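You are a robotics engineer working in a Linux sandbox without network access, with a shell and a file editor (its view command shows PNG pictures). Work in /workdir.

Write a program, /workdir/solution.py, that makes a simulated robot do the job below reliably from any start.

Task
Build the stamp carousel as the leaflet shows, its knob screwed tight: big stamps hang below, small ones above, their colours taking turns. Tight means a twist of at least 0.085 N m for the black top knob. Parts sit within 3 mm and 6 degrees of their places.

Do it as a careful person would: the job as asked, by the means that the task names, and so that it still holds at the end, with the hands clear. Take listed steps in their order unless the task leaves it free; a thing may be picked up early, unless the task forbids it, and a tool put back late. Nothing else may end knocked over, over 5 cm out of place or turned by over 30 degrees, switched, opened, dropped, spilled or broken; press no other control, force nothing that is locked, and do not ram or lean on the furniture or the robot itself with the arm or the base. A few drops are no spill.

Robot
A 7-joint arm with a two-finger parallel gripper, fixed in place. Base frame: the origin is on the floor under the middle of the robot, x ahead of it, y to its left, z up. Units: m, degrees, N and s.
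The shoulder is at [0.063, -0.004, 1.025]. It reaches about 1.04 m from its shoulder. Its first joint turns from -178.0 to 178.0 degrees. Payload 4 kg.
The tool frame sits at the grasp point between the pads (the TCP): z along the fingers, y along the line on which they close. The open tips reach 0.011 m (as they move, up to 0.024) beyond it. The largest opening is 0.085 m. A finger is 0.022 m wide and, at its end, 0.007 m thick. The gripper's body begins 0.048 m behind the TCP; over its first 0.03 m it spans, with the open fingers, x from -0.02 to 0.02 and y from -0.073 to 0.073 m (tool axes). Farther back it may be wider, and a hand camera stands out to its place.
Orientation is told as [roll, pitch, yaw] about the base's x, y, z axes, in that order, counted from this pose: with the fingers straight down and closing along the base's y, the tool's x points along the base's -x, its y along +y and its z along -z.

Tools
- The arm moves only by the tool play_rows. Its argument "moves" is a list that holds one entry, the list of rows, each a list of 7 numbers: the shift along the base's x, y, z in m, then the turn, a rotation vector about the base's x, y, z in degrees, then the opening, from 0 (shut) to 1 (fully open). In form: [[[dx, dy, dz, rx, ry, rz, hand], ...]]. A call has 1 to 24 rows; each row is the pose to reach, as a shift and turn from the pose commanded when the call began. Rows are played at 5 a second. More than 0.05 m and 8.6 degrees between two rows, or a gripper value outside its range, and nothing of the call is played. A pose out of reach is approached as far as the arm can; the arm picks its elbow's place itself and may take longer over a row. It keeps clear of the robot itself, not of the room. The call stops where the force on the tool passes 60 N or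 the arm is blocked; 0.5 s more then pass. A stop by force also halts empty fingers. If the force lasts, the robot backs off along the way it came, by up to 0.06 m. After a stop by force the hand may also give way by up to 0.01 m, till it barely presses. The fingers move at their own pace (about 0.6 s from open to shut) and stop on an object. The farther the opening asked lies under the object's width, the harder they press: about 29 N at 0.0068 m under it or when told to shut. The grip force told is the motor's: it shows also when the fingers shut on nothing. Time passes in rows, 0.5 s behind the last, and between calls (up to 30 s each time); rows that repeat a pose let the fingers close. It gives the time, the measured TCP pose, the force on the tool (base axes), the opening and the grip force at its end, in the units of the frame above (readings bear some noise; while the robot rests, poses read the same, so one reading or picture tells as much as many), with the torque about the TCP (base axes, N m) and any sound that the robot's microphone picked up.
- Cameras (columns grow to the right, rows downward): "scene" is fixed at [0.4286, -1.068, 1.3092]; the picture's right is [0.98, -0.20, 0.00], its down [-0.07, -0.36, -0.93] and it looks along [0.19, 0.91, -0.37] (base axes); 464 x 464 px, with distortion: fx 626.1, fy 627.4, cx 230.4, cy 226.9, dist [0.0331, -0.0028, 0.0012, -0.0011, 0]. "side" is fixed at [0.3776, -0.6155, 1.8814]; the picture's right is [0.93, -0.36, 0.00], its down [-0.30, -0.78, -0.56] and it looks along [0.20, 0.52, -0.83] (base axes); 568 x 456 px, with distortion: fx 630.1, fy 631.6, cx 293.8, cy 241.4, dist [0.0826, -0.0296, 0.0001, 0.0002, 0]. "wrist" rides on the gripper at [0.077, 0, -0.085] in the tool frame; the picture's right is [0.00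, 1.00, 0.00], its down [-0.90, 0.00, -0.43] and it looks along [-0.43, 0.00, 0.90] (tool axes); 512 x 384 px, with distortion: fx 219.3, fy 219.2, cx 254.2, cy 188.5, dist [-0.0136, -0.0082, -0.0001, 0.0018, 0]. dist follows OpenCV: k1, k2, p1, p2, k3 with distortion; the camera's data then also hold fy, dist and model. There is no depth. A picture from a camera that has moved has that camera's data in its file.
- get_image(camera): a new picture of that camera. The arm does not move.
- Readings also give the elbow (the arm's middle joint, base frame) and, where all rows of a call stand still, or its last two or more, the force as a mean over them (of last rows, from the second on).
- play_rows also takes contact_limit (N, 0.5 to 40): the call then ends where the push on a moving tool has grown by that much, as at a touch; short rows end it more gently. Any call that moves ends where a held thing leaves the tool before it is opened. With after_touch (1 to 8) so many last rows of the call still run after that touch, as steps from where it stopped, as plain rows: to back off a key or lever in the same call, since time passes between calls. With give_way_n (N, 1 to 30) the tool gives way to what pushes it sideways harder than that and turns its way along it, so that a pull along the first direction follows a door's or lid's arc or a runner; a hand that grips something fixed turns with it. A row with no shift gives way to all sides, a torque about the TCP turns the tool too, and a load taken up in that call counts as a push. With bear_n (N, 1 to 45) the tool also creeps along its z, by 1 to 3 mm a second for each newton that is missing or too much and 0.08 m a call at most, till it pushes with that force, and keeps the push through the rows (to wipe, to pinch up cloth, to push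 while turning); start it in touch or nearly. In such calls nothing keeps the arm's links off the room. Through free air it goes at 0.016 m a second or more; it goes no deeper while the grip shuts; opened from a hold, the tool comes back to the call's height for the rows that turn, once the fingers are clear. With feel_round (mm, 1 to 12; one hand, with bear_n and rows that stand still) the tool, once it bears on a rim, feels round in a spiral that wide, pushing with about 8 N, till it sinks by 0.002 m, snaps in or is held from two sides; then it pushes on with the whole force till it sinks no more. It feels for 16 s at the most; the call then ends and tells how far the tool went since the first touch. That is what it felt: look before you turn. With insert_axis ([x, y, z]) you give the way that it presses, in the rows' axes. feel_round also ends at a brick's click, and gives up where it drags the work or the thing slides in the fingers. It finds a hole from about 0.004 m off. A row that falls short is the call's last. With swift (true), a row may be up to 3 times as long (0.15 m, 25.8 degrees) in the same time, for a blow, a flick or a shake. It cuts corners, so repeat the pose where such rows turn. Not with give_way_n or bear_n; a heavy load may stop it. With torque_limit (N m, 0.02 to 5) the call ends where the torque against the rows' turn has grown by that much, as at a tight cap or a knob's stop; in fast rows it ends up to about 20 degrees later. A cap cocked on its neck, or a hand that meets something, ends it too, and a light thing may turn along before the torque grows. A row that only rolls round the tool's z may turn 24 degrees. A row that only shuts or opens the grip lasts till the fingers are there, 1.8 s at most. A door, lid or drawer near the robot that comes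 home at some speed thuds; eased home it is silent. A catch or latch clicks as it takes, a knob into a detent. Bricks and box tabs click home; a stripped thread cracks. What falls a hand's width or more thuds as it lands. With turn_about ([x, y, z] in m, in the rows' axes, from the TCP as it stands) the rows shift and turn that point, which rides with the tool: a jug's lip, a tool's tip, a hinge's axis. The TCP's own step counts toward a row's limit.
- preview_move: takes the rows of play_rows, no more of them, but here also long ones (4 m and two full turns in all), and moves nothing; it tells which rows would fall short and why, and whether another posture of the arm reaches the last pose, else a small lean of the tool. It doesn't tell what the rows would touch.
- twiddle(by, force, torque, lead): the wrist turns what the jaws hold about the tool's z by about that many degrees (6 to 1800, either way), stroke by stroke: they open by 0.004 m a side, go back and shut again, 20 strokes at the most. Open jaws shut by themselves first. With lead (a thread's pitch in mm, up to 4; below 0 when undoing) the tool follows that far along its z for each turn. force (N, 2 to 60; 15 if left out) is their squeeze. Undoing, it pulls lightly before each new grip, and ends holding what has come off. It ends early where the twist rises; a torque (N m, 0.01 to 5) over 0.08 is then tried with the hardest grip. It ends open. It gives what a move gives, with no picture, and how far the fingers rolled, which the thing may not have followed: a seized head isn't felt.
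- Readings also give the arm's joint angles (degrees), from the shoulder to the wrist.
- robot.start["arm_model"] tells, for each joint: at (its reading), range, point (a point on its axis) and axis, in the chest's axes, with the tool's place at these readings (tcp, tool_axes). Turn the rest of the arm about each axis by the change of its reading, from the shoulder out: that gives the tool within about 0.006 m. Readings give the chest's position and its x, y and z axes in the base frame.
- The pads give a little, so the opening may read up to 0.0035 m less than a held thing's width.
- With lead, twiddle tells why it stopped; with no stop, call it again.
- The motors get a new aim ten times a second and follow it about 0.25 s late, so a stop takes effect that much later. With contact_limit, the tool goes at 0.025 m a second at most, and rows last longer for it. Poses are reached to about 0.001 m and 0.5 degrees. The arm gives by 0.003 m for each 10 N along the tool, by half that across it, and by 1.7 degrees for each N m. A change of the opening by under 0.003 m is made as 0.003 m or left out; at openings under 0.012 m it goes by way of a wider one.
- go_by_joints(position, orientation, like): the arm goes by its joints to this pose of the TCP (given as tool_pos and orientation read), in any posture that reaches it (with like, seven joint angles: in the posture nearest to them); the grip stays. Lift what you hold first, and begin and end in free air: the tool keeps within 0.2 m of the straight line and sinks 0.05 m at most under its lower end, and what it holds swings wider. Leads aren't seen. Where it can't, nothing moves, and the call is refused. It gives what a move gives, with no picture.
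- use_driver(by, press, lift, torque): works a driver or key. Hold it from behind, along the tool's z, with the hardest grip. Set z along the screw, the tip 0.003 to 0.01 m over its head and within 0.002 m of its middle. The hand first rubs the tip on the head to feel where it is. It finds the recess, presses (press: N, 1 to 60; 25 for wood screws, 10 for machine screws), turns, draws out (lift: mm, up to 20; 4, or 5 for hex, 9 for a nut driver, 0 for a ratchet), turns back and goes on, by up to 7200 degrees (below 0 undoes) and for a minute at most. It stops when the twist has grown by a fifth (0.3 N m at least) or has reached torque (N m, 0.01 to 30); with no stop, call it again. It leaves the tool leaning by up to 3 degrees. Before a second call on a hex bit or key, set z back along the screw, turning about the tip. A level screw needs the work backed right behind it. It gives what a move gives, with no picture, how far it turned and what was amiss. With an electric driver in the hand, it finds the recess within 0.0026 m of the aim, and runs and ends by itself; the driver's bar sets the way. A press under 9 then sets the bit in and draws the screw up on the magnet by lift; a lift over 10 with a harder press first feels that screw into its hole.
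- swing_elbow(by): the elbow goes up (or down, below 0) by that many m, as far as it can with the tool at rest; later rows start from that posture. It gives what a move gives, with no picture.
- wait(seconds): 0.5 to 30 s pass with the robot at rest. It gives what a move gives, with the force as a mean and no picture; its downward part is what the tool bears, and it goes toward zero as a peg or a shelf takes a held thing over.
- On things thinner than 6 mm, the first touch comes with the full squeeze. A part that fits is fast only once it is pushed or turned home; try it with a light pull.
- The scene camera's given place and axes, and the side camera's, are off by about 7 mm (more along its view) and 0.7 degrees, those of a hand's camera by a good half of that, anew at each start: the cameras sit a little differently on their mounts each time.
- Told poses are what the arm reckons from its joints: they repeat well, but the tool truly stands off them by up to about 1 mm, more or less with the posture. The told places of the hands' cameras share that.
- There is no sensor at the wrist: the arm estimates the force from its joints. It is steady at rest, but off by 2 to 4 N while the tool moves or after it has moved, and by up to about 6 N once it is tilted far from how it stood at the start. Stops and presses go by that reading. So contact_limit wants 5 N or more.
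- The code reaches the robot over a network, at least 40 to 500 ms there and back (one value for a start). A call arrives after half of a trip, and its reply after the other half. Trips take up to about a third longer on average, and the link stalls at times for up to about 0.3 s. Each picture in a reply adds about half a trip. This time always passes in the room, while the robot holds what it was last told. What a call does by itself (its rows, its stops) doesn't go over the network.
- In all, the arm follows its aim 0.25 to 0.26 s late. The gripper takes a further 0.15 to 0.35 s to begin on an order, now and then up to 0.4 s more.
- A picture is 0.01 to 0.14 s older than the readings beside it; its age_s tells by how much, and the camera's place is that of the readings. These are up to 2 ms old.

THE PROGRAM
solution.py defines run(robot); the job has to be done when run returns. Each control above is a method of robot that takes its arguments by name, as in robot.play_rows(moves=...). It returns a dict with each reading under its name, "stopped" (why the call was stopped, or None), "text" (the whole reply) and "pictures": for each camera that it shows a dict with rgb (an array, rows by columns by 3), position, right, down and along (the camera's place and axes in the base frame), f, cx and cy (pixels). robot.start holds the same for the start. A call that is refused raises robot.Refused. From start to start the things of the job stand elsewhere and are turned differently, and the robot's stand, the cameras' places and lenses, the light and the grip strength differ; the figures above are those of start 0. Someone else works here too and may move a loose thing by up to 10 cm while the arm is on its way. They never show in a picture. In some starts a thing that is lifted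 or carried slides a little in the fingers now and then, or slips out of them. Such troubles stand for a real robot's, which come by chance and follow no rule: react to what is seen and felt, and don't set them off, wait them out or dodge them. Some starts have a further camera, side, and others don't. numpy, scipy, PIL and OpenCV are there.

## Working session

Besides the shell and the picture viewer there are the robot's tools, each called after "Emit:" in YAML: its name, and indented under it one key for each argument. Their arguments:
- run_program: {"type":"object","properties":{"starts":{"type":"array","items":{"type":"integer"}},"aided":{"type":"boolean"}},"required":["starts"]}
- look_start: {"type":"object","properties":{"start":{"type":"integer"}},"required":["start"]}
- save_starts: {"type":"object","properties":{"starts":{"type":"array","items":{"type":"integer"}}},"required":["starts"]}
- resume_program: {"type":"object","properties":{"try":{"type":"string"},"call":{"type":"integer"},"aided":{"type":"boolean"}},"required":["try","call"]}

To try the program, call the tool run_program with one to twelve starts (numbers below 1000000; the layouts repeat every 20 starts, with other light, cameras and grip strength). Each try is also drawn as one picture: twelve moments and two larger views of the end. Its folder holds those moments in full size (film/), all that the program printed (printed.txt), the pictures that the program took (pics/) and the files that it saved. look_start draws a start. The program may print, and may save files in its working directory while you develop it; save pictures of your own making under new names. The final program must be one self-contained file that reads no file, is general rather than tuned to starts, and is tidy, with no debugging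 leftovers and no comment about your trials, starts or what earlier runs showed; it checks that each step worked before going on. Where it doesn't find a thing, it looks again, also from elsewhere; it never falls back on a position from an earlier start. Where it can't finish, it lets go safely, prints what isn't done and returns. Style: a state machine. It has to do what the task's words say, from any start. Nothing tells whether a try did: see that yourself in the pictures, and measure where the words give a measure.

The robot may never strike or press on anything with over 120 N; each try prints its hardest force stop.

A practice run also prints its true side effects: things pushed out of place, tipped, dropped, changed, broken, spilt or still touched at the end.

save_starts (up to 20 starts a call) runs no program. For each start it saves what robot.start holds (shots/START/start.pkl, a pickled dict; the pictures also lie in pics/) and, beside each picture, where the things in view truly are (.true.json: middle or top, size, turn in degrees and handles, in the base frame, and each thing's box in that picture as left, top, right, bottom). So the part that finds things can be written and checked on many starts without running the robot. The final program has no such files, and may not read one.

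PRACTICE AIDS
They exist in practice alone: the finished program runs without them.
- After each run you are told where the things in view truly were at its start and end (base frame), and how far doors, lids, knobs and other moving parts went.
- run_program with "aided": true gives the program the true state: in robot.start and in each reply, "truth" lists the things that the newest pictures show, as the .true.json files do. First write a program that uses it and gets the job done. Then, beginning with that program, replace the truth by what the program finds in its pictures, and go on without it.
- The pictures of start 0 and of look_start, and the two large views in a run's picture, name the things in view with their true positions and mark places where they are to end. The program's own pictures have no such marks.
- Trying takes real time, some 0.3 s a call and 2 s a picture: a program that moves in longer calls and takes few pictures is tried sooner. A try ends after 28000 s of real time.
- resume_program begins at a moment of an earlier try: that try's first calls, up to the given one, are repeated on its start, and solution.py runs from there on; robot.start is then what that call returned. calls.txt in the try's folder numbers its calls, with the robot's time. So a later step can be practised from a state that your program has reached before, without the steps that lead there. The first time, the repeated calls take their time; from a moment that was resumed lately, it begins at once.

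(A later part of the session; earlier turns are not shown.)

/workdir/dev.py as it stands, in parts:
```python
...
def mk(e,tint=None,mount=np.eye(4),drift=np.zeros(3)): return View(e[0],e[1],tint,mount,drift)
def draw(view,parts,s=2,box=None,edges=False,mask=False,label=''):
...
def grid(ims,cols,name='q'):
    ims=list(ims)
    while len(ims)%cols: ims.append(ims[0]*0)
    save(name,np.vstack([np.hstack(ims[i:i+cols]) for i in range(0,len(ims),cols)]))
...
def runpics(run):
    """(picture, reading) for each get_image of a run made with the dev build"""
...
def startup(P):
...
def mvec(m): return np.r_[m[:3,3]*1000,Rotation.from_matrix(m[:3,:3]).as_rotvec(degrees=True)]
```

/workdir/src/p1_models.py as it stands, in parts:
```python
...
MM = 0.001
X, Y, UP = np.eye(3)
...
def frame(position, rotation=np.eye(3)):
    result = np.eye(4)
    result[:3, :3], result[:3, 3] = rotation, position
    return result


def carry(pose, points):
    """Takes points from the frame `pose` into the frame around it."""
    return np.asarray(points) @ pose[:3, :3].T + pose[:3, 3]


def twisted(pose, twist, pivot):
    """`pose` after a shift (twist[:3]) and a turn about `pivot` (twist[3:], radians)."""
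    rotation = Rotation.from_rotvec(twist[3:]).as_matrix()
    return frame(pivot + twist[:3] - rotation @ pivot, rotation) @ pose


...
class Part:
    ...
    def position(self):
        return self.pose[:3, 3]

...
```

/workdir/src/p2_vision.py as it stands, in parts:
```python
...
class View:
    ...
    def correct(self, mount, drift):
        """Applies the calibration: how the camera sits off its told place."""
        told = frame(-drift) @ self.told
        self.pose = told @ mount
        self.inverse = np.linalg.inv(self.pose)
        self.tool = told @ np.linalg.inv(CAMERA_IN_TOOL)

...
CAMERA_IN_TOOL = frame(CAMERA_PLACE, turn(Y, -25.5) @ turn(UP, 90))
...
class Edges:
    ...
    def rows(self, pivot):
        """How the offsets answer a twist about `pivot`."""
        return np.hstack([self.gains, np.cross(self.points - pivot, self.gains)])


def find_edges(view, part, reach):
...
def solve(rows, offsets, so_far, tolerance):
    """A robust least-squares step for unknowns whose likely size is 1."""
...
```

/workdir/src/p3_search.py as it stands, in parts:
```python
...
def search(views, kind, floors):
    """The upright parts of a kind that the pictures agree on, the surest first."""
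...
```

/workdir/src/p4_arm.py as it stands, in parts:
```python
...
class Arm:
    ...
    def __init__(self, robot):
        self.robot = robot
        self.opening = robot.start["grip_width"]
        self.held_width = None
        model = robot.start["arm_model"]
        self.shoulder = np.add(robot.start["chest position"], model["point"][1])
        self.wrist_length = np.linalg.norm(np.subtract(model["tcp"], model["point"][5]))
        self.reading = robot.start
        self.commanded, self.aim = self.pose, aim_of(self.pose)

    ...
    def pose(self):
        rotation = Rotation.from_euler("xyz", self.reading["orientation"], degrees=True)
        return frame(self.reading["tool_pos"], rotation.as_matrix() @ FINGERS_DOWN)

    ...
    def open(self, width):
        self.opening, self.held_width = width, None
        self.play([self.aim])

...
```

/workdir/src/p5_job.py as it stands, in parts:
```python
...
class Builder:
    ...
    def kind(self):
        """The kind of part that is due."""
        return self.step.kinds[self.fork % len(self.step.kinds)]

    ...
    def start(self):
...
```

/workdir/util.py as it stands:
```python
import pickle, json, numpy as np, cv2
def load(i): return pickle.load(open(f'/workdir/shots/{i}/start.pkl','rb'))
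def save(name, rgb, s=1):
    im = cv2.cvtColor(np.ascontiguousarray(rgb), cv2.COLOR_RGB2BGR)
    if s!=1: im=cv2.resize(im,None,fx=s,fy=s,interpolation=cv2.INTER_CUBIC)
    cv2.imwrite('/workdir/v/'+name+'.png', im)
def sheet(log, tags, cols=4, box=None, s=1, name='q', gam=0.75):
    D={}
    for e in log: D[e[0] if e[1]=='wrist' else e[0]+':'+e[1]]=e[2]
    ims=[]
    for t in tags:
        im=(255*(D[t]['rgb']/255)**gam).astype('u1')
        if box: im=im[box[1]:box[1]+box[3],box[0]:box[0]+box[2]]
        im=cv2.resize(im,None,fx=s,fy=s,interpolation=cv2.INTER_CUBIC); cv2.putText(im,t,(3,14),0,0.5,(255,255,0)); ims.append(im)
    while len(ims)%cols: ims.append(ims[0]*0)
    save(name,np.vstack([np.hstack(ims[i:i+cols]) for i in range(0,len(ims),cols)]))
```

```bash
cd /workdir && cat > t2.py <<'E'
from dev import *
for s in (5,6,4,9):
    P=runpics(f'013_start{s}'); b=startup(P); print(s,[P[1][0][k] for k in ('f','fy','cx','cy','dist')], P[1][0].get('model'))
    for v,p in zip(b.views,P[1:]):
        E=[find_edges(v,q,2) for q in b.marks+[q for q in b.loose if q.kind.family=='stamp']]
        axes,origin=v.pose[:3,:3],v.pose[:3,3]
        off=np.concatenate([e.offsets for e in E]); rows=np.concatenate([e.gains for e in E])*MM
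        st=solve(rows/1,off,np.zeros(3),0.7)
        print('  n',len(off),'rms %.2f'%np.sqrt(np.mean(off**2)),'shift',st.round(2),'after %.2f'%np.sqrt(np.mean((off-rows@st)**2)),'drift',(((v.told@np.linalg.inv(CAMERA_IN_TOOL))[:3,3]-v.told_tool)*1000).round(1),'age',p[0].get('age_s'),np.round(p[1]['joint angles']).astype(int))
E
python t2.py
```

```text
5 [219.3, 219.2, 254.2, 188.5, array([-0.01, -0.01, -0.  ,  0.  ,  0.  ])] radial
  n 847 rms 0.65 shift [1.07 0.22 0.8 ] after 0.34 drift [-0.4 -0.5 -0.1] age 0.026 [  0   9  -3 101   3  45  -5]
  n 1010 rms 0.52 shift [0.53 0.01 0.43] after 0.36 drift [-0.5 -0.5 -0. ] age 0.025 [  7  22  -2 105   9  28 -15]
  n 804 rms 0.72 shift [-0.52  0.37 -1.01] after 0.39 drift [-0.4 -0.7  0.2] age 0.03 [ 59  58  42  65   6  67 -95]
  n 611 rms 0.40 shift [-0.15  0.26 -0.13] after 0.34 drift [-1.  -0.2 -0.2] age 0.048 [ 24  41  18  77 -13  64 -49]
  n 842 rms 0.45 shift [ 0.13 -0.18  0.59] after 0.35 drift [ 0.  -0.5  0. ] age 0.049 [ 41  40  41 135  12 -44 -34]
  n 520 rms 0.41 shift [-0.23  0.02 -0.24] after 0.35 drift [-0.5 -0.5  0.4] age 0.032 [-32  55 -65  79  50  77  10]
  n 756 rms 0.74 shift [-0.27 -0.57 -1.05] after 0.45 drift [-0.4 -0.5  0.3] age 0.028 [-64  76 -87  81  46  61  52]
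6 [219.3, 219.2, 254.2, 188.5, array([-0.01, -0.01, -0.  ,  0.  ,  0.  ])] radial
  n 833 rms 0.35 shift [ 0.06 -0.24 -0.04] after 0.34 drift [-0.6 -0.7 -0.1] age 0.04 [  1   9  -2 102   2  44  -4]
  n 1033 rms 0.30 shift [-0.05  0.26  0.09] after 0.27 drift [-0.4 -0.4  0.2] age 0.033 [  1  21  -4 109   7  25 -10]
  n 828 rms 0.53 shift [ 0.34 -0.69 -0.43] after 0.37 drift [-0.5 -1.   0.3] age 0.027 [ 63  57  50  75   0  60 -91]
  n 625 rms 0.37 shift [-0.23  0.12 -0.12] after 0.31 drift [-0.8 -0.5  0. ] age 0.045 [ 25  39  24  83 -17  61 -42]
  n 876 rms 0.66 shift [-0.61  0.78 -0.19] after 0.30 drift [-0.2 -0.5  0.4] age 0.029 [ 28  38  30 139  10 -49 -24]
  n 576 rms 0.34 shift [-0.09  0.24  0.31] after 0.28 drift [-1.1 -0.8  0.2] age 0.025 [-36  54 -65  83  50  74  12]
  n 826 rms 0.66 shift [ 0.78 -0.3   0.46] after 0.42 drift [-0.9 -0.4 -0.1] age 0.02 [-68  77 -86  81  44  63  56]
4 [219.3, 219.2, 254.2, 188.5, array([-0.01, -0.01, -0.  ,  0.  ,  0.  ])] radial
  n 840 rms 0.35 shift [ 0.26 -0.41  0.1 ] after 0.29 drift [ 1.   0.4 -0. ] age 0.037 [ -1   9  -4 102   3  44  -5]
  n 1033 rms 0.37 shift [ 0.36 -0.19  0.22] after 0.27 drift [1.1 0.5 0.3] age 0.056 [  8  22  -2 106  11  27 -18]
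  n 807 rms 0.48 shift [0.12 0.12 0.88] after 0.34 drift [1.1 0.4 0.3] age 0.042 [ 60  58  42  66   5  66 -96]
  n 632 rms 0.37 shift [-0.26 -0.02  0.11] after 0.30 drift [1.  0.5 0.1] age 0.041 [ 24  40  18  80 -13  62 -49]
  n 872 rms 0.52 shift [-0.15  0.71  0.34] after 0.31 drift [1.3 0.2 0.4] age 0.033 [ 43  42  43 137  12 -46 -35]
  n 572 rms 0.41 shift [-0.03 -0.21 -0.43] after 0.34 drift [1.  0.2 0.2] age 0.03 [-31  53 -60  81  46  73  12]
  n 790 rms 0.69 shift [-0.07 -0.17 -1.42] after 0.42 drift [1.1 0.6 0.4] age 0.043 [-65  74 -82  84  41  57  54]
9 [219.3, 219.2, 254.2, 188.5, array([-0.01, -0.01, -0.  ,  0.  ,  0.  ])] radial
  n 840 rms 0.35 shift [0.26 0.39 0.29] after 0.28 drift [ 0.5  0.9 -0.1] age 0.086 [  0   9  -4 101   3  45  -5]
  n 1031 rms 0.26 shift [-0.    0.18 -0.18] after 0.24 drift [ 0.4  1.1 -0.2] age 0.084 [  8  22  -2 106  10  27 -17]
  n 787 rms 0.34 shift [-0.19  0.01  0.05] after 0.32 drift [ 0.3  0.4 -0. ] age 0.079 [ 60  58  43  66   5  67 -95]
  n 592 rms 0.25 shift [0.02 0.04 0.07] after 0.24 drift [0.2 0.8 0.3] age 0.085 [ 24  41  18  79 -13  63 -49]
  n 871 rms 0.31 shift [-0.11 -0.18  0.08] after 0.29 drift [0.7 0.6 0.3] age 0.086 [ 42  42  42 136  12 -46 -35]
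  n 571 rms 0.32 shift [-0.07 -0.17 -0.19] after 0.28 drift [ 0.2  0.7 -0.1] age 0.107 [-31  53 -61  81  46  73  12]
  n 844 rms 0.33 shift [ 0.17 -0.07  0.02] after 0.31 drift [0.8 1.  0.3] age 0.089 [-65  74 -83  82  42  59  54]
```

```bash
cd /workdir && cat > t2.py <<'E'
from dev import *
TR={1:(716,49),2:(714,36),3:(723,13),4:(719,64),5:(720,52),6:(717,32),7:(727,21),8:(710,21),9:(725,57),10:(720,21),11:(715,50),12:(723,42)}
def joints(start,reading):
    m=start['arm_model']; T=frame(start['chest position']); out=[]
    for at,pt,ax,q in zip(m['at'],m['point'],m['axis'],reading['joint angles']):
        out.append((carry(T,pt),T[:3,:3]@ax))
        T=T@twisted(np.eye(4),np.r_[0,0,0,np.radians(q-at)*np.array(ax)],np.array(pt))
    return out
def cal2(views,J,parts,board,mount,drift,sj,sw):
    mount_size = np.repeat([5 * MM, np.radians(0.6)], 3)
    wobble_size = np.repeat([sw * MM, np.radians(0.03)], 3)
    part_size = np.array([10 * MM, 10 * MM, 0.2 * MM, 0, 0, 0.1])
    fp, fv = 14, 14 + 6 * len(parts)
    so_far = np.zeros(fv + 6 * len(views)); so_far[:6]=np.r_[mount[:3,3],Rotation.from_matrix(mount[:3,:3]).as_rotvec()]/mount_size
    for reach in (3,3,2,2):
        rows, offsets = [], []
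        for i, view in enumerate(views):
            view.correct(mount, drift)
            for (pt,ax),d in zip(J[i],so_far[7:14]): view.pose=twisted(view.pose,np.r_[0,0,0,ax*d*np.radians(sj)],pt)
            view.inverse=np.linalg.inv(view.pose)
            axes, origin = view.pose[:3, :3], view.pose[:3, 3]
            for k, part in enumerate(parts):
                edges = find_edges(view, part, reach)
                camera = -edges.rows(origin) @ np.kron(np.eye(2), axes)
                row = np.zeros((len(camera), len(so_far)))
                row[:, :6] = camera * mount_size
                row[:, 6] = edges.gains[:, 2] * 10 * MM
                for j,(pt,ax) in enumerate(J[i]): row[:,7+j]=-edges.rows(pt)[:,3:]@ax*np.radians(sj)
                row[:, fp + 6 * k:][:, :6] = edges.rows(part.position) * part_size
                row[:, fv + 6 * i:][:, :6] = camera * wobble_size
                rows.append(row); offsets.append(edges.offsets)
        step = solve(np.concatenate(rows), np.concatenate(offsets), so_far, reach / 3)
        so_far[:fv] += step[:fv]
        mount = mount @ twisted(np.eye(4), step[:6] * mount_size, np.zeros(3))
        board += step[6] * 10 * MM
        for k, part in enumerate(parts):
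            twist = step[fp + 6 * k:][:6] * part_size + np.append(UP * step[6] * 10 * MM, [0] * 3)
            part.pose = twisted(part.pose, twist, part.position)
    return mount,board,so_far[7:14]*sj,np.sqrt(np.mean((step[fv:].reshape(-1,6)[:,:3]*sw)**2)),np.sqrt(np.mean(np.concatenate(offsets)**2))
def f(s):
    P=runpics(f'013_start{s}'); b=startup(P); st=pickle.load(open(f'runs/013_start{s}/calls.pkl','rb'))[0][2]
    J=[joints(st,p[1]) for p in P[1:8]]; out=[]
    for sj,sw in ((1e-4,0.3),(0.06,0.25)):
        marks=[Part(p.kind,p.pose.copy()) for p in b.marks]
        m,bo,dj,w,rms=cal2(b.views,J,marks,b.board,b.mount,b.drift,sj,sw)
        out.append('%d board %.1f rod err %s mount %s dj %s wob %.2f rms %.2f'%(s,bo*1000,(marks[0].position[:2]*1000-TR[s]).round(1),mvec(m).round(1),dj.round(2) if sj>.01 else '',w,rms))
    return '\n'.join(out)
from multiprocessing import Pool
print('\n'.join(Pool(2).map(f,(3,4,5,6,9,12))))
E
python t2.py
```

```text
3 board 744.7 rod err [0.6 0.3] mount [ 1.5 -3.4 -6.1 -0.1  0.3  0.4] dj  wob 0.27 rms 0.44
3 board 744.1 rod err [-0.  1.] mount [ 1.5 -3.2 -6.  -0.1  0.3  0.3] dj [-0.    0.02 -0.07  0.06  0.04 -0.02 -0.  ] wob 0.10 rms 0.33
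4 board 744.6 rod err [ 1.3 -0.9] mount [ 1.1 -2.4  2.5 -0.   0.1 -0. ] dj  wob 0.36 rms 0.49
4 board 744.2 rod err [ 0.1 -0.2] mount [ 0.7 -2.   2.  -0.   0.1  0.1] dj [-0.    0.06 -0.04  0.04 -0.09  0.02 -0.  ] wob 0.09 rms 0.31
5 board 746.5 rod err [2.  0.6] mount [ 5.7  0.9  5.  -0.4  0.4 -0.3] dj  wob 0.39 rms 0.60
5 board 744.6 rod err [0.1 0.2] mount [ 5.7  1.4  4.7 -0.5  0.3 -0.2] dj [0.   0.18 0.   0.04 0.06 0.04 0.  ] wob 0.11 rms 0.37
6 board 743.3 rod err [-0.2  1.5] mount [ 0.7 -4.3  3.2  0.2 -0.5 -0.4] dj  wob 0.35 rms 0.50
6 board 743.6 rod err [-0.2  0.6] mount [ 0.6 -4.4  2.5  0.2 -0.5 -0.3] dj [ 0.    0.04  0.09 -0.09 -0.08  0.1   0.  ] wob 0.12 rms 0.36
9 board 744.4 rod err [-0.4  0. ] mount [ 3.4 -2.3  2.4  0.1  0.3 -0.2] dj  wob 0.13 rms 0.31
9 board 744.2 rod err [-0.5 -0.1] mount [ 3.4 -2.3  2.4  0.1  0.3 -0.2] dj [ 0.    0.01  0.    0.01  0.02 -0.    0.  ] wob 0.11 rms 0.31
12 board 743.8 rod err [-0.7  0.1] mount [-2.3  2.8  3.8  0.1  0.4 -0.4] dj  wob 0.17 rms 0.36
12 board 744.0 rod err [-0.3 -0.3] mount [-2.1  2.4  3.9  0.1  0.4 -0.4] dj [ 0.   -0.02  0.01 -0.04  0.05  0.03  0.01] wob 0.08 rms 0.33
```

```bash
cd /workdir
sed -n 43,46p runs/013_start5/calls.txt | cut -c1-200; cat > solution.py <<'E'
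def run(robot):
    def show(r): print(r['time_s'], r['tool_pos'], r['orientation'], r['force'], r['grip_width'], r.get('stopped'), {k: v for k, v in r.items() if k not in ('text','pictures','time_s','tool_pos','orientation','force','torque','grip_width','finger_force','joint angles','elbow','chest position','chest axes','stopped','arm_model')})
    show(robot.start)
    robot.get_image(camera='wrist')
    r = robot.play_rows(moves=[[[0,0,0,0,0,0,0]]*2], bear_n=8, feel_round=4, insert_axis=[0,0,-1])
    show(r); print([l for l in r['text'].split('\n') if 'felt' in l or 'sank' in l or 'feel' in l][:2])
    robot.get_image(camera='wrist')
E
```

```text
43 89.5 s play_rows
44 91.1 s play_rows
```

Emit:
resume_program:
  try: "013_start5"
  call: 44

```text
start 5: the program ran to its end; ended at 95 s after 3 calls; force stops 0; side effects: stamp washer0 is still touched; picture: runs/014_start5/film.png
truly, at the start (base frame, m): carousel foot middle [0.72, 0.052, 0.841], turned -91.0 degrees; steel sleeve middle [0.571, 0.116, 0.772], turned -91.0 degrees; white washer middle [0.624, 0.116, 0.754], turned -91.0 degrees; big stamp wheel middle [0.739, 0.227, 0.756], turned -91.0 degrees; big red stamp middle [0.625, 0.182, 0.773], turned -91.0 degrees; big blue stamp middle [0.567, 0.183, 0.773], turned -91.0 degrees; big red stamp middle [0.625, 0.244, 0.773], turned -91.0 degrees; big blue stamp middle [0.567, 0.245, 0.773], turned -91.0 degrees; big red stamp middle [0.568, 0.307, 0.773], turned -91.0 degrees; big blue stamp middle [0.626, 0.306, 0.773], turned -91.0 degrees; steel sleeve middle [0.569, -0.007, 0.772], turned -91.0 degrees; white washer middle [0.622, -0.008, 0.754], turned -91.0 degrees; small stamp wheel middle [0.742, -0.113, 0.756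], turned -91.0 degrees; small green stamp middle [0.621, -0.074, 0.768], turned -91.0 degrees; small yellow stamp middle [0.563, -0.073, 0.768], turned -91.0 degrees; small green stamp middle [0.62, -0.136, 0.768], turned -91.0 degrees
truly, at the end (base frame, m): carousel foot middle [0.72, 0.052, 0.841], turned -91.0 degrees; steel sleeve middle [0.721, 0.053, 0.788], turned -91.0 degrees; white washer middle [0.722, 0.052, 0.929], turned -126.0 degrees; big stamp wheel middle [0.739, 0.227, 0.756], turned -91.0 degrees; big red stamp middle [0.625, 0.182, 0.773], turned -91.0 degrees; big blue stamp middle [0.567, 0.183, 0.773], turned -91.0 degrees; big red stamp middle [0.626, 0.244, 0.773], turned -91.0 degrees; big blue stamp middle [0.568, 0.245, 0.773], turned -91.0 degrees; big red stamp middle [0.568, 0.307, 0.773], turned -91.0 degrees; big blue stamp middle [0.626, 0.306, 0.773], turned -91.0 degrees; steel sleeve middle [0.569, -0.007, 0.772], turned -91.0 degrees; white washer middle [0.622, -0.008, 0.754], turned -91.0 degrees; small stamp wheel middle [0.742, -0.113, 0.756], turned -91.0 degrees; small green stamp middle [0.621, -0.074, 0.768], turned -91.0 degrees; small yellow stamp middle [0.563, -0.073, 0.768], turned -91.0 degrees; small green stamp middle [0.62, -0.136, 0.768], turned -91.0 degrees
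91.1 [0.7126, 0.0528, 0.9526] [-0.4, 51.7, 179.7] [1.9, 0.6, 1.5] 0.0209 stopped in row 5: the force on the tool changed by as much as was asked; the commanded pose now lies on the row's line, as far along as the tool got {"joints allow a turn about the tool's z of": [320.0, -330.0], 'stopped in row 5': "the force on the tool changed by as much as was asked; the commanded pose now lies on the row's line, as far along as the tool got"}
94.2 [0.7123, 0.0526, 0.9444] [-0.5, 52.2, 179.6] [1.4, 1.0, 2.8] 0.0209 stopped in row 2: it sank and bears again, or is held from two sides; the commanded pose is now the measured one {'mean force': [0.03, 1.27, 6.03], "joints allow a turn about the tool's z of": [320.0, -340.0], 'the tool went since the first touch': [-0.0001, -0.0005, -0.0079], 'stopped in row 2': 'it sank and bears again, or is held from two sides; the commanded pose is now the measured one'}
['stopped in row 2: it sank and bears again, or is held from two sides; the commanded pose is now the measured one']
```

Emit:
resume_program:
  try: "013_start9"
  call: 63

```text
start 9: the program ran to its end; ended at 132 s after 3 calls; force stops 0; side effects: stamp wheel big is still touched; picture: runs/015_start9/film.png
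truly, at the start (base frame, m): carousel foot middle [0.725, 0.057, 0.841], turned -87.0 degrees; steel sleeve middle [0.572, 0.111, 0.772], turned -87.0 degrees; white washer middle [0.625, 0.114, 0.754], turned -87.0 degrees; big stamp wheel middle [0.732, 0.233, 0.756], turned -87.0 degrees; big red stamp middle [0.621, 0.18, 0.773], turned -87.0 degrees; big blue stamp middle [0.563, 0.177, 0.773], turned -87.0 degrees; big red stamp middle [0.618, 0.242, 0.773], turned -87.0 degrees; big blue stamp middle [0.56, 0.239, 0.773], turned -87.0 degrees; big red stamp middle [0.557, 0.301, 0.773], turned -87.0 degrees; big blue stamp middle [0.615, 0.304, 0.773], turned -87.0 degrees; steel sleeve middle [0.578, -0.013, 0.772], turned -87.0 degrees; white washer middle [0.631, -0.01, 0.754], turned -87.0 degrees; small stamp wheel middle [0.758, -0.106, 0.756], turned -87.0 degrees; small green stamp middle [0.635, -0.076, 0.768], turned -87.0 degrees; small yellow stamp middle [0.577, -0.079, 0.768], turned -87.0 degrees; small green stamp middle [0.638, -0.138, 0.768], turned -87.0 degrees
truly, at the end (base frame, m): carousel foot middle [0.725, 0.057, 0.841], turned -87.0 degrees; steel sleeve middle [0.725, 0.057, 0.788], turned -88.0 degrees; white washer middle [0.725, 0.057, 0.817], turned -125.0 degrees; big stamp wheel middle [0.725, 0.057, 0.858], turned -87.0 degrees; big red stamp middle [0.621, 0.18, 0.773], turned -87.0 degrees; big blue stamp middle [0.563, 0.177, 0.773], turned -87.0 degrees; big red stamp middle [0.618, 0.242, 0.773], turned -87.0 degrees; big blue stamp middle [0.56, 0.239, 0.773], turned -87.0 degrees; big red stamp middle [0.557, 0.301, 0.773], turned -87.0 degrees; big blue stamp middle [0.615, 0.304, 0.773], turned -87.0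 degrees; steel sleeve middle [0.578, -0.013, 0.772], turned -87.0 degrees; white washer middle [0.631, -0.01, 0.754], turned -87.0 degrees; small stamp wheel middle [0.758, -0.106, 0.756], turned -87.0 degrees; small green stamp middle [0.635, -0.076, 0.768], turned -87.0 degrees; small yellow stamp middle [0.577, -0.079, 0.768], turned -87.0 degrees; small green stamp middle [0.638, -0.138, 0.768], turned -87.0 degrees
118.7 [0.7174, 0.0567, 0.9595] [-0.3, 30.3, 179.8] [-0.5, -1.7, -1.2] 0.019 stopped in row 6: the force on the tool changed by as much as was asked; the commanded pose now lies on the row's line, as far along as the tool got {"joints allow a turn about the tool's z of": [220.0, -220.0], 'stopped in row 6': "the force on the tool changed by as much as was asked; the commanded pose now lies on the row's line, as far along as the tool got"}
131.8 [0.7173, 0.0566, 0.8785] [-0.3, 30.2, 179.8] [-0.2, -2.3, -0.8] 0.019 None {'mean force': [-0.28, -2.17, -0.74], "joints allow a turn about the tool's z of": [220.0, -230.0]}
[]
```

```bash
cd /workdir
cat > stats.py <<'E'
import re,sys,glob,collections,numpy as np
np.set_printoptions(precision=1,suppress=True,linewidth=200)
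S=collections.defaultdict(list)
for f in sorted(sum((glob.glob(f'runs/{a}*/trace.txt') for a in sys.argv[1:]),[])):
    step=0
    for l in open(f):
        m=re.search(r'step=(\d)',l)
        if m: step=int(m[1])
        m=re.match(r'\s+fit (\w+) (.*) at \[(.*?)\] d \[(.*?)\] lean \[(.*?)\].*sup (.*)/(\d+)',l)
        if m and int(m[7])>0: S[(m[1],m[2],step)].append([*map(float,m[4].split()),float(m[6]),int(m[7])])
for k,v in sorted(S.items()):
    v=np.array(v); print(k,len(v),'d',v[:,:3].mean(0),'sd',v[:,:3].std(0),'max %.1f'%np.abs(v[:,:3]-v[:,:3].mean(0)).max(),'sup %.2f..%.2f n>=%d'%(v[:,3].min(),np.median(v[:,3]),v[:,4].min()))
E
python stats.py 012 013; grep -h -i -E "slip|left the|sound|hear|EXTRA" runs/013*/trace.txt | head -5; python - <<'E'
import pickle,glob,re,collections
c=collections.Counter()
for f in glob.glob('/workdir/runs/013*/calls.pkl'):
    for n,kw,r in pickle.load(open(f,'rb')):
        if isinstance(r,dict):
            for k in r: c[re.sub(r'\d+','N',k)]+=1
print({k:v for k,v in c.items() if v<3000})
E
```

```text
('check', 'big blue stamp', 3) 27 d [-0.2  0.6 -0.8] sd [0.7 0.4 0.4] max 1.3 sup 0.90..0.98 n>=44
('check', 'big red stamp', 3) 27 d [ 0.7  0.7 -0.6] sd [0.4 0.4 0.4] max 1.2 sup 0.98..1.00 n>=43
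('check', 'knob', 8) 2 d [-0.3 -0.3 -0.7] sd [1.1 0.6 0.2] max 1.1 sup 0.91..0.92 n>=54
('check', 'small green stamp', 7) 24 d [-0.2  0.2 -0.8] sd [0.4 0.5 0.4] max 1.2 sup 0.92..1.00 n>=31
('check', 'small yellow stamp', 7) 24 d [ 0.1  0.5 -0.8] sd [0.4 0.3 0.4] max 0.9 sup 1.00..1.00 n>=31
('check', 'washer', 1) 10 d [-0.5  0.2  1. ] sd [0.2 0.4 0.2] max 0.7 sup 0.88..0.88 n>=40
('check', 'washer', 5) 8 d [0.2 0.  0. ] sd [0.3 0.2 0.1] max 0.5 sup 0.70..0.84 n>=41
('grasp', 'big blue stamp', 3) 27 d [ 0.3 -0.3  0. ] sd [0.3 0.4 0. ] max 1.0 sup 1.00..1.00 n>=44
('grasp', 'big red stamp', 3) 27 d [ 0.1 -0.2  0. ] sd [0.3 0.5 0. ] max 1.0 sup 1.00..1.00 n>=44
('grasp', 'big wheel', 2) 10 d [ 0.  -0.4  0. ] sd [0.3 0.6 0. ] max 1.2 sup 0.98..0.99 n>=199
('grasp', 'knob', 8) 9 d [-0.1  0.4  0. ] sd [0.6 0.3 0. ] max 1.5 sup 0.00..1.00 n>=39
('grasp', 'sleeve', 0) 11 d [ 0.2 -0.1  0. ] sd [0.4 0.5 0. ] max 1.5 sup 1.00..1.00 n>=16
('grasp', 'sleeve', 4) 9 d [0.1 0.1 0. ] sd [0.2 0.3 0. ] max 0.5 sup 1.00..1.00 n>=17
('grasp', 'small green stamp', 7) 24 d [-0.3  0.1  0. ] sd [0.5 0.3 0. ] max 1.0 sup 1.00..1.00 n>=33
('grasp', 'small wheel', 6) 8 d [-0.5  0.1  0. ] sd [0.6 0.4 0. ] max 1.2 sup 0.97..0.99 n>=178
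('grasp', 'small yellow stamp', 7) 24 d [-0.2  0.1  0. ] sd [0.5 0.3 0. ] max 1.1 sup 0.89..1.00 n>=33
('grasp', 'washer', 1) 11 d [ 0.3 -0.1  0. ] sd [0.5 0.3 0. ] max 0.9 sup 1.00..1.00 n>=35
('grasp', 'washer', 5) 9 d [-0.3 -0.1  0. ] sd [0.4 0.3 0. ] max 0.8 sup 1.00..1.00 n>=38
('look_at_work', 'big blue stamp', 3) 27 d [-0.  -0.3  0.4] sd [0.2 0.2 0.6] max 1.8 sup 0.93..1.00 n>=25
('look_at_work', 'big red stamp', 3) 27 d [-0.7 -0.2 -1.1] sd [0.4 0.2 0.7] max 1.2 sup 0.74..0.85 n>=24
('look_at_work', 'big wheel', 2) 20 d [-0.1 -0.1  0.2] sd [0.3 0.2 0.2] max 0.6 sup 0.85..0.91 n>=174
('look_at_work', 'knob', 8) 8 d [-1.3 -0.6  2.4] sd [1.2 0.3 0.3] max 2.9 sup 0.70..0.72 n>=44
('look_at_work', 'sleeve', 0) 11 d [-0.7 -0.3  1.2] sd [0.3 0.1 0.3] max 0.5 sup 0.90..0.95 n>=20
('look_at_work', 'sleeve', 4) 9 d [-0.1 -0.3  1.4] sd [0.2 0.1 0.3] max 0.6 sup 0.48..0.67 n>=20
('look_at_work', 'small green stamp', 7) 24 d [-0.1 -0.2  0.1] sd [0.2 0.2 0.5] max 1.3 sup 0.82..0.95 n>=16
('look_at_work', 'small wheel', 6) 16 d [-0.1 -0.1  0.3] sd [0.2 0.1 0.3] max 0.6 sup 0.69..0.83 n>=143
('look_at_work', 'small yellow stamp', 7) 24 d [-0.6 -0.1 -0.7] sd [0.2 0.1 0.4] max 0.8 sup 0.52..0.77 n>=15
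('look_at_work', 'washer', 1) 11 d [-0.7 -0.3  0.7] sd [0.7 0.2 0.6] max 1.3 sup 0.84..0.92 n>=52
('look_at_work', 'washer', 5) 9 d [-0.3 -0.2 -0. ] sd [0.5 0.2 0.7] max 1.2 sup 0.87..0.93 n>=52
('track_carousel', 'big wheel', 2) 9 d [-0.1  0.9 -0. ] sd [0.2 0.3 0.4] max 0.9 sup 0.86..0.91 n>=195
('track_carousel', 'big wheel', 3) 108 d [-0.  -0.3 -0. ] sd [0.4 0.5 0.2] max 1.0 sup 0.61..0.79 n>=134
('track_carousel', 'big wheel', 4) 18 d [-0.1  0.1  0.2] sd [0.3 0.4 0.1] max 0.8 sup 0.60..0.67 n>=81
('track_carousel', 'big wheel', 5) 17 d [-0.1  0.3  0. ] sd [0.3 0.3 0.1] max 1.0 sup 0.68..0.74 n>=110
('track_carousel', 'big wheel', 6) 8 d [-0.6 -0.7  0.1] sd [0.3 0.5 0.2] max 0.8 sup 0.76..0.80 n>=45
('track_carousel', 'foot', 0) 22 d [ 0.2 -0.6  0. ] sd [0.4 1.1 0. ] max 4.2 sup 0.70..0.95 n>=14
('track_carousel', 'foot', 1) 21 d [ 0.  -0.1  0. ] sd [0.2 0.6 0. ] max 2.2 sup 0.76..0.90 n>=31
('track_carousel', 'foot', 2) 10 d [ 0.1 -0.6  0. ] sd [0.3 0.6 0. ] max 1.1 sup 0.93..0.94 n>=78
('track_carousel', 'small wheel', 6) 8 d [-0.   1.   0.5] sd [0.3 0.4 0.2] max 0.8 sup 0.79..0.83 n>=114
('track_carousel', 'small wheel', 7) 96 d [ 0.1 -0.1  0. ] sd [0.2 0.3 0.2] max 0.9 sup 0.53..0.79 n>=116
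('track_carousel', 'small wheel', 8) 11 d [-0.2 -0.2  0.1] sd [1.2 0.8 0.2] max 2.5 sup 0.36..0.47 n>=70
{'time_s': 2423, 'tool_pos': 2423, 'orientation': 2423, 'force': 2423, 'torque': 2423, 'grip_width': 2423, 'finger_force': 2423, 'joint angles': 2423, 'elbow': 2423, 'chest position': 2423, 'chest axes': 2423, 'arm_model': 12, "joints allow a turn about the tool's z of": 2392, 'taken': 651, 'mean force': 645, 'out of reach, approached as far as the arm can': 23, 'stopped in row N': 22, 'fingers rolled': 7, 'strokes': 7}
```

```bash
cd /workdir && grep -n -i -B3 -A1 "left the tool" runs/007_start0/printed.txt | cut -c1-220 | head -20; grep -n -i -B3 -A1 "left the tool" runs/008_start0/printed.txt | cut -c1-220 | head; grep -n "stamp\|def \|step" exp5.py | head -40
```

```text
23-W2 open t 292.5 G [0.7215 0.0216 0.9196] err [-0.4 -1.2  0.2] F [1.6, -1.0, 0.1] w 0.0324 0.2 [-0.2, 34.3, -4.0, 88.8, 7.7, 27.1, -8.5] []
24-[('carousel foot', [0.722, 0.023, 0.841], -89.0, 0, [0.744, 0.937]), ('steel sleeve', [0.722, 0.023, 0.788], -88.0, 0, [0.76, 0.816]), ('big stamp wheel', [0.722, 0.023, 0.831], -90.0, 0, [0.819, 0.843]), ('big red st
25-S0 shut t 303.2 G [ 0.5704 -0.109   0.7868] err [0.4 0.  0.3] F [-0.3, -0.2, 0.1] w 0.0166 28.9 [-19.7, 37.9, -7.8, 106.7, 3.6, 20.9, 11.2] []
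26:   STOP stopped in row 3: the held thing left the tool; the commanded pose is now the measured one [-0.0403 -0.075   0.0008]
27-S0 in t 310.2 G [0.6866 0.042  0.9218] err [-0.4 -0.4 -0.2] F [-1.7, 1.2, 0.3] w 0.0 21.9 [0.8, 37.5, -6.2, 75.4, 6.3, 52.6, -8.4] []
2:    def __init__(s, robot):
4:    def joints(s,p,R,like):
6:    def path(s, poses, step=0.04, hold=0, grip=None, **kw):
11:            n=int(max(1,np.ceil(np.linalg.norm(p-p0)/step),np.ceil(np.linalg.norm(w)/8)))
23:    def go(s,G,R,g,**kw): return s.path([(np.array(G)-R@g,R)],**kw)
24:    def say(s,tag,g=np.zeros(3)):
26:def truth(a,name,near):
29:def run(robot):
31:    def pick(tag,G,R,g,w):
33:        a.go(G,R,g,step=0.015); a.say(tag+' at',g); a.look(tag=tag+'_at')
35:        a.go(G+0.02*Z,R,g,step=0.01); a.go([*G[:2],0.88],R,g); a.say(tag+' up',g); a.look(tag=tag+'_up')
36:    def thread(tag,R,g,below,zend,w):
40:        a.go(rod+[0,0,zend+below-0.004],R,g,step=0.01,contact_limit=7); a.say(tag+' down',g); print(a.last['text']) if tag=='s1' else 0
43:        a.path([(a.cp-0.06*R[:,2],R)],step=0.02); r=a.look(tag=tag+'_done'); r=a.look('scene',tag+'_done')
46:    def u(d): return np.array([np.cos(np.radians(d)),np.sin(np.radians(d)),0])
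47:    def report(r):
50:            if np.linalg.norm(d[:2])<0.08 and ('stamp' in t['name'] or 'foot' in t['name']): print('    ',t['name'],round(np.linalg.norm(d[:2])*1000,1),round(np.degrees(np.arctan2(d[1],d[0]))),t['yaw'],t['tilt'],t['foot_top_z'])
51:    def hang(tag,xy,gh,w,seat,zp,sink):
54:        a.go(G,R,g,step=0.02); a.go(G,R,g,grip=0,hold=1); a.say(tag+' shut',g)
59:        a.go(rod+u(151)*seat+Z*(z+0.007),R,g,step=0.005); a.say(tag+' in',g); a.look(tag=tag+'_in')
61:        a.go(rod+u(211)*seat+Z*(z+0.001),R,g,step=0.003); a.say(tag+' low',g); a.look(tag=tag+'_low')
63:        a.path([(a.cp-0.03*R[:,2],R)],step=0.015); a.look(tag=tag+'_done'); report(a.look('scene',tag+'_done'))
73:    t=truth(a,'small stamp wheel',rod); print(t)
```

```bash
cd /workdir && cat > t2.py <<'E'
from dev import *
P=runpics('013_start3'); v0=mk(P[1])
T=open('runs/013_start3/trace.txt').read().split('\n')
want=[]; st=''
for l in T:
    if l[:1].isupper(): st=l
    if l.strip().startswith('pic') and (st.startswith(('THREAD','SCREW')) or st.startswith('CHECK') and any(f'step={k}' in st for k in (0,4,8))): want.append((int(l.split()[1]),st.split()[0]+st.split()[2]))
ims=[draw(mk(P[n],v0.tint),[],s=1,box=(96,0,320,384),label=f'{n} {t}') for n,t in want]
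grid(ims,6)
E
python t2.py
```

```text
(no output)
```

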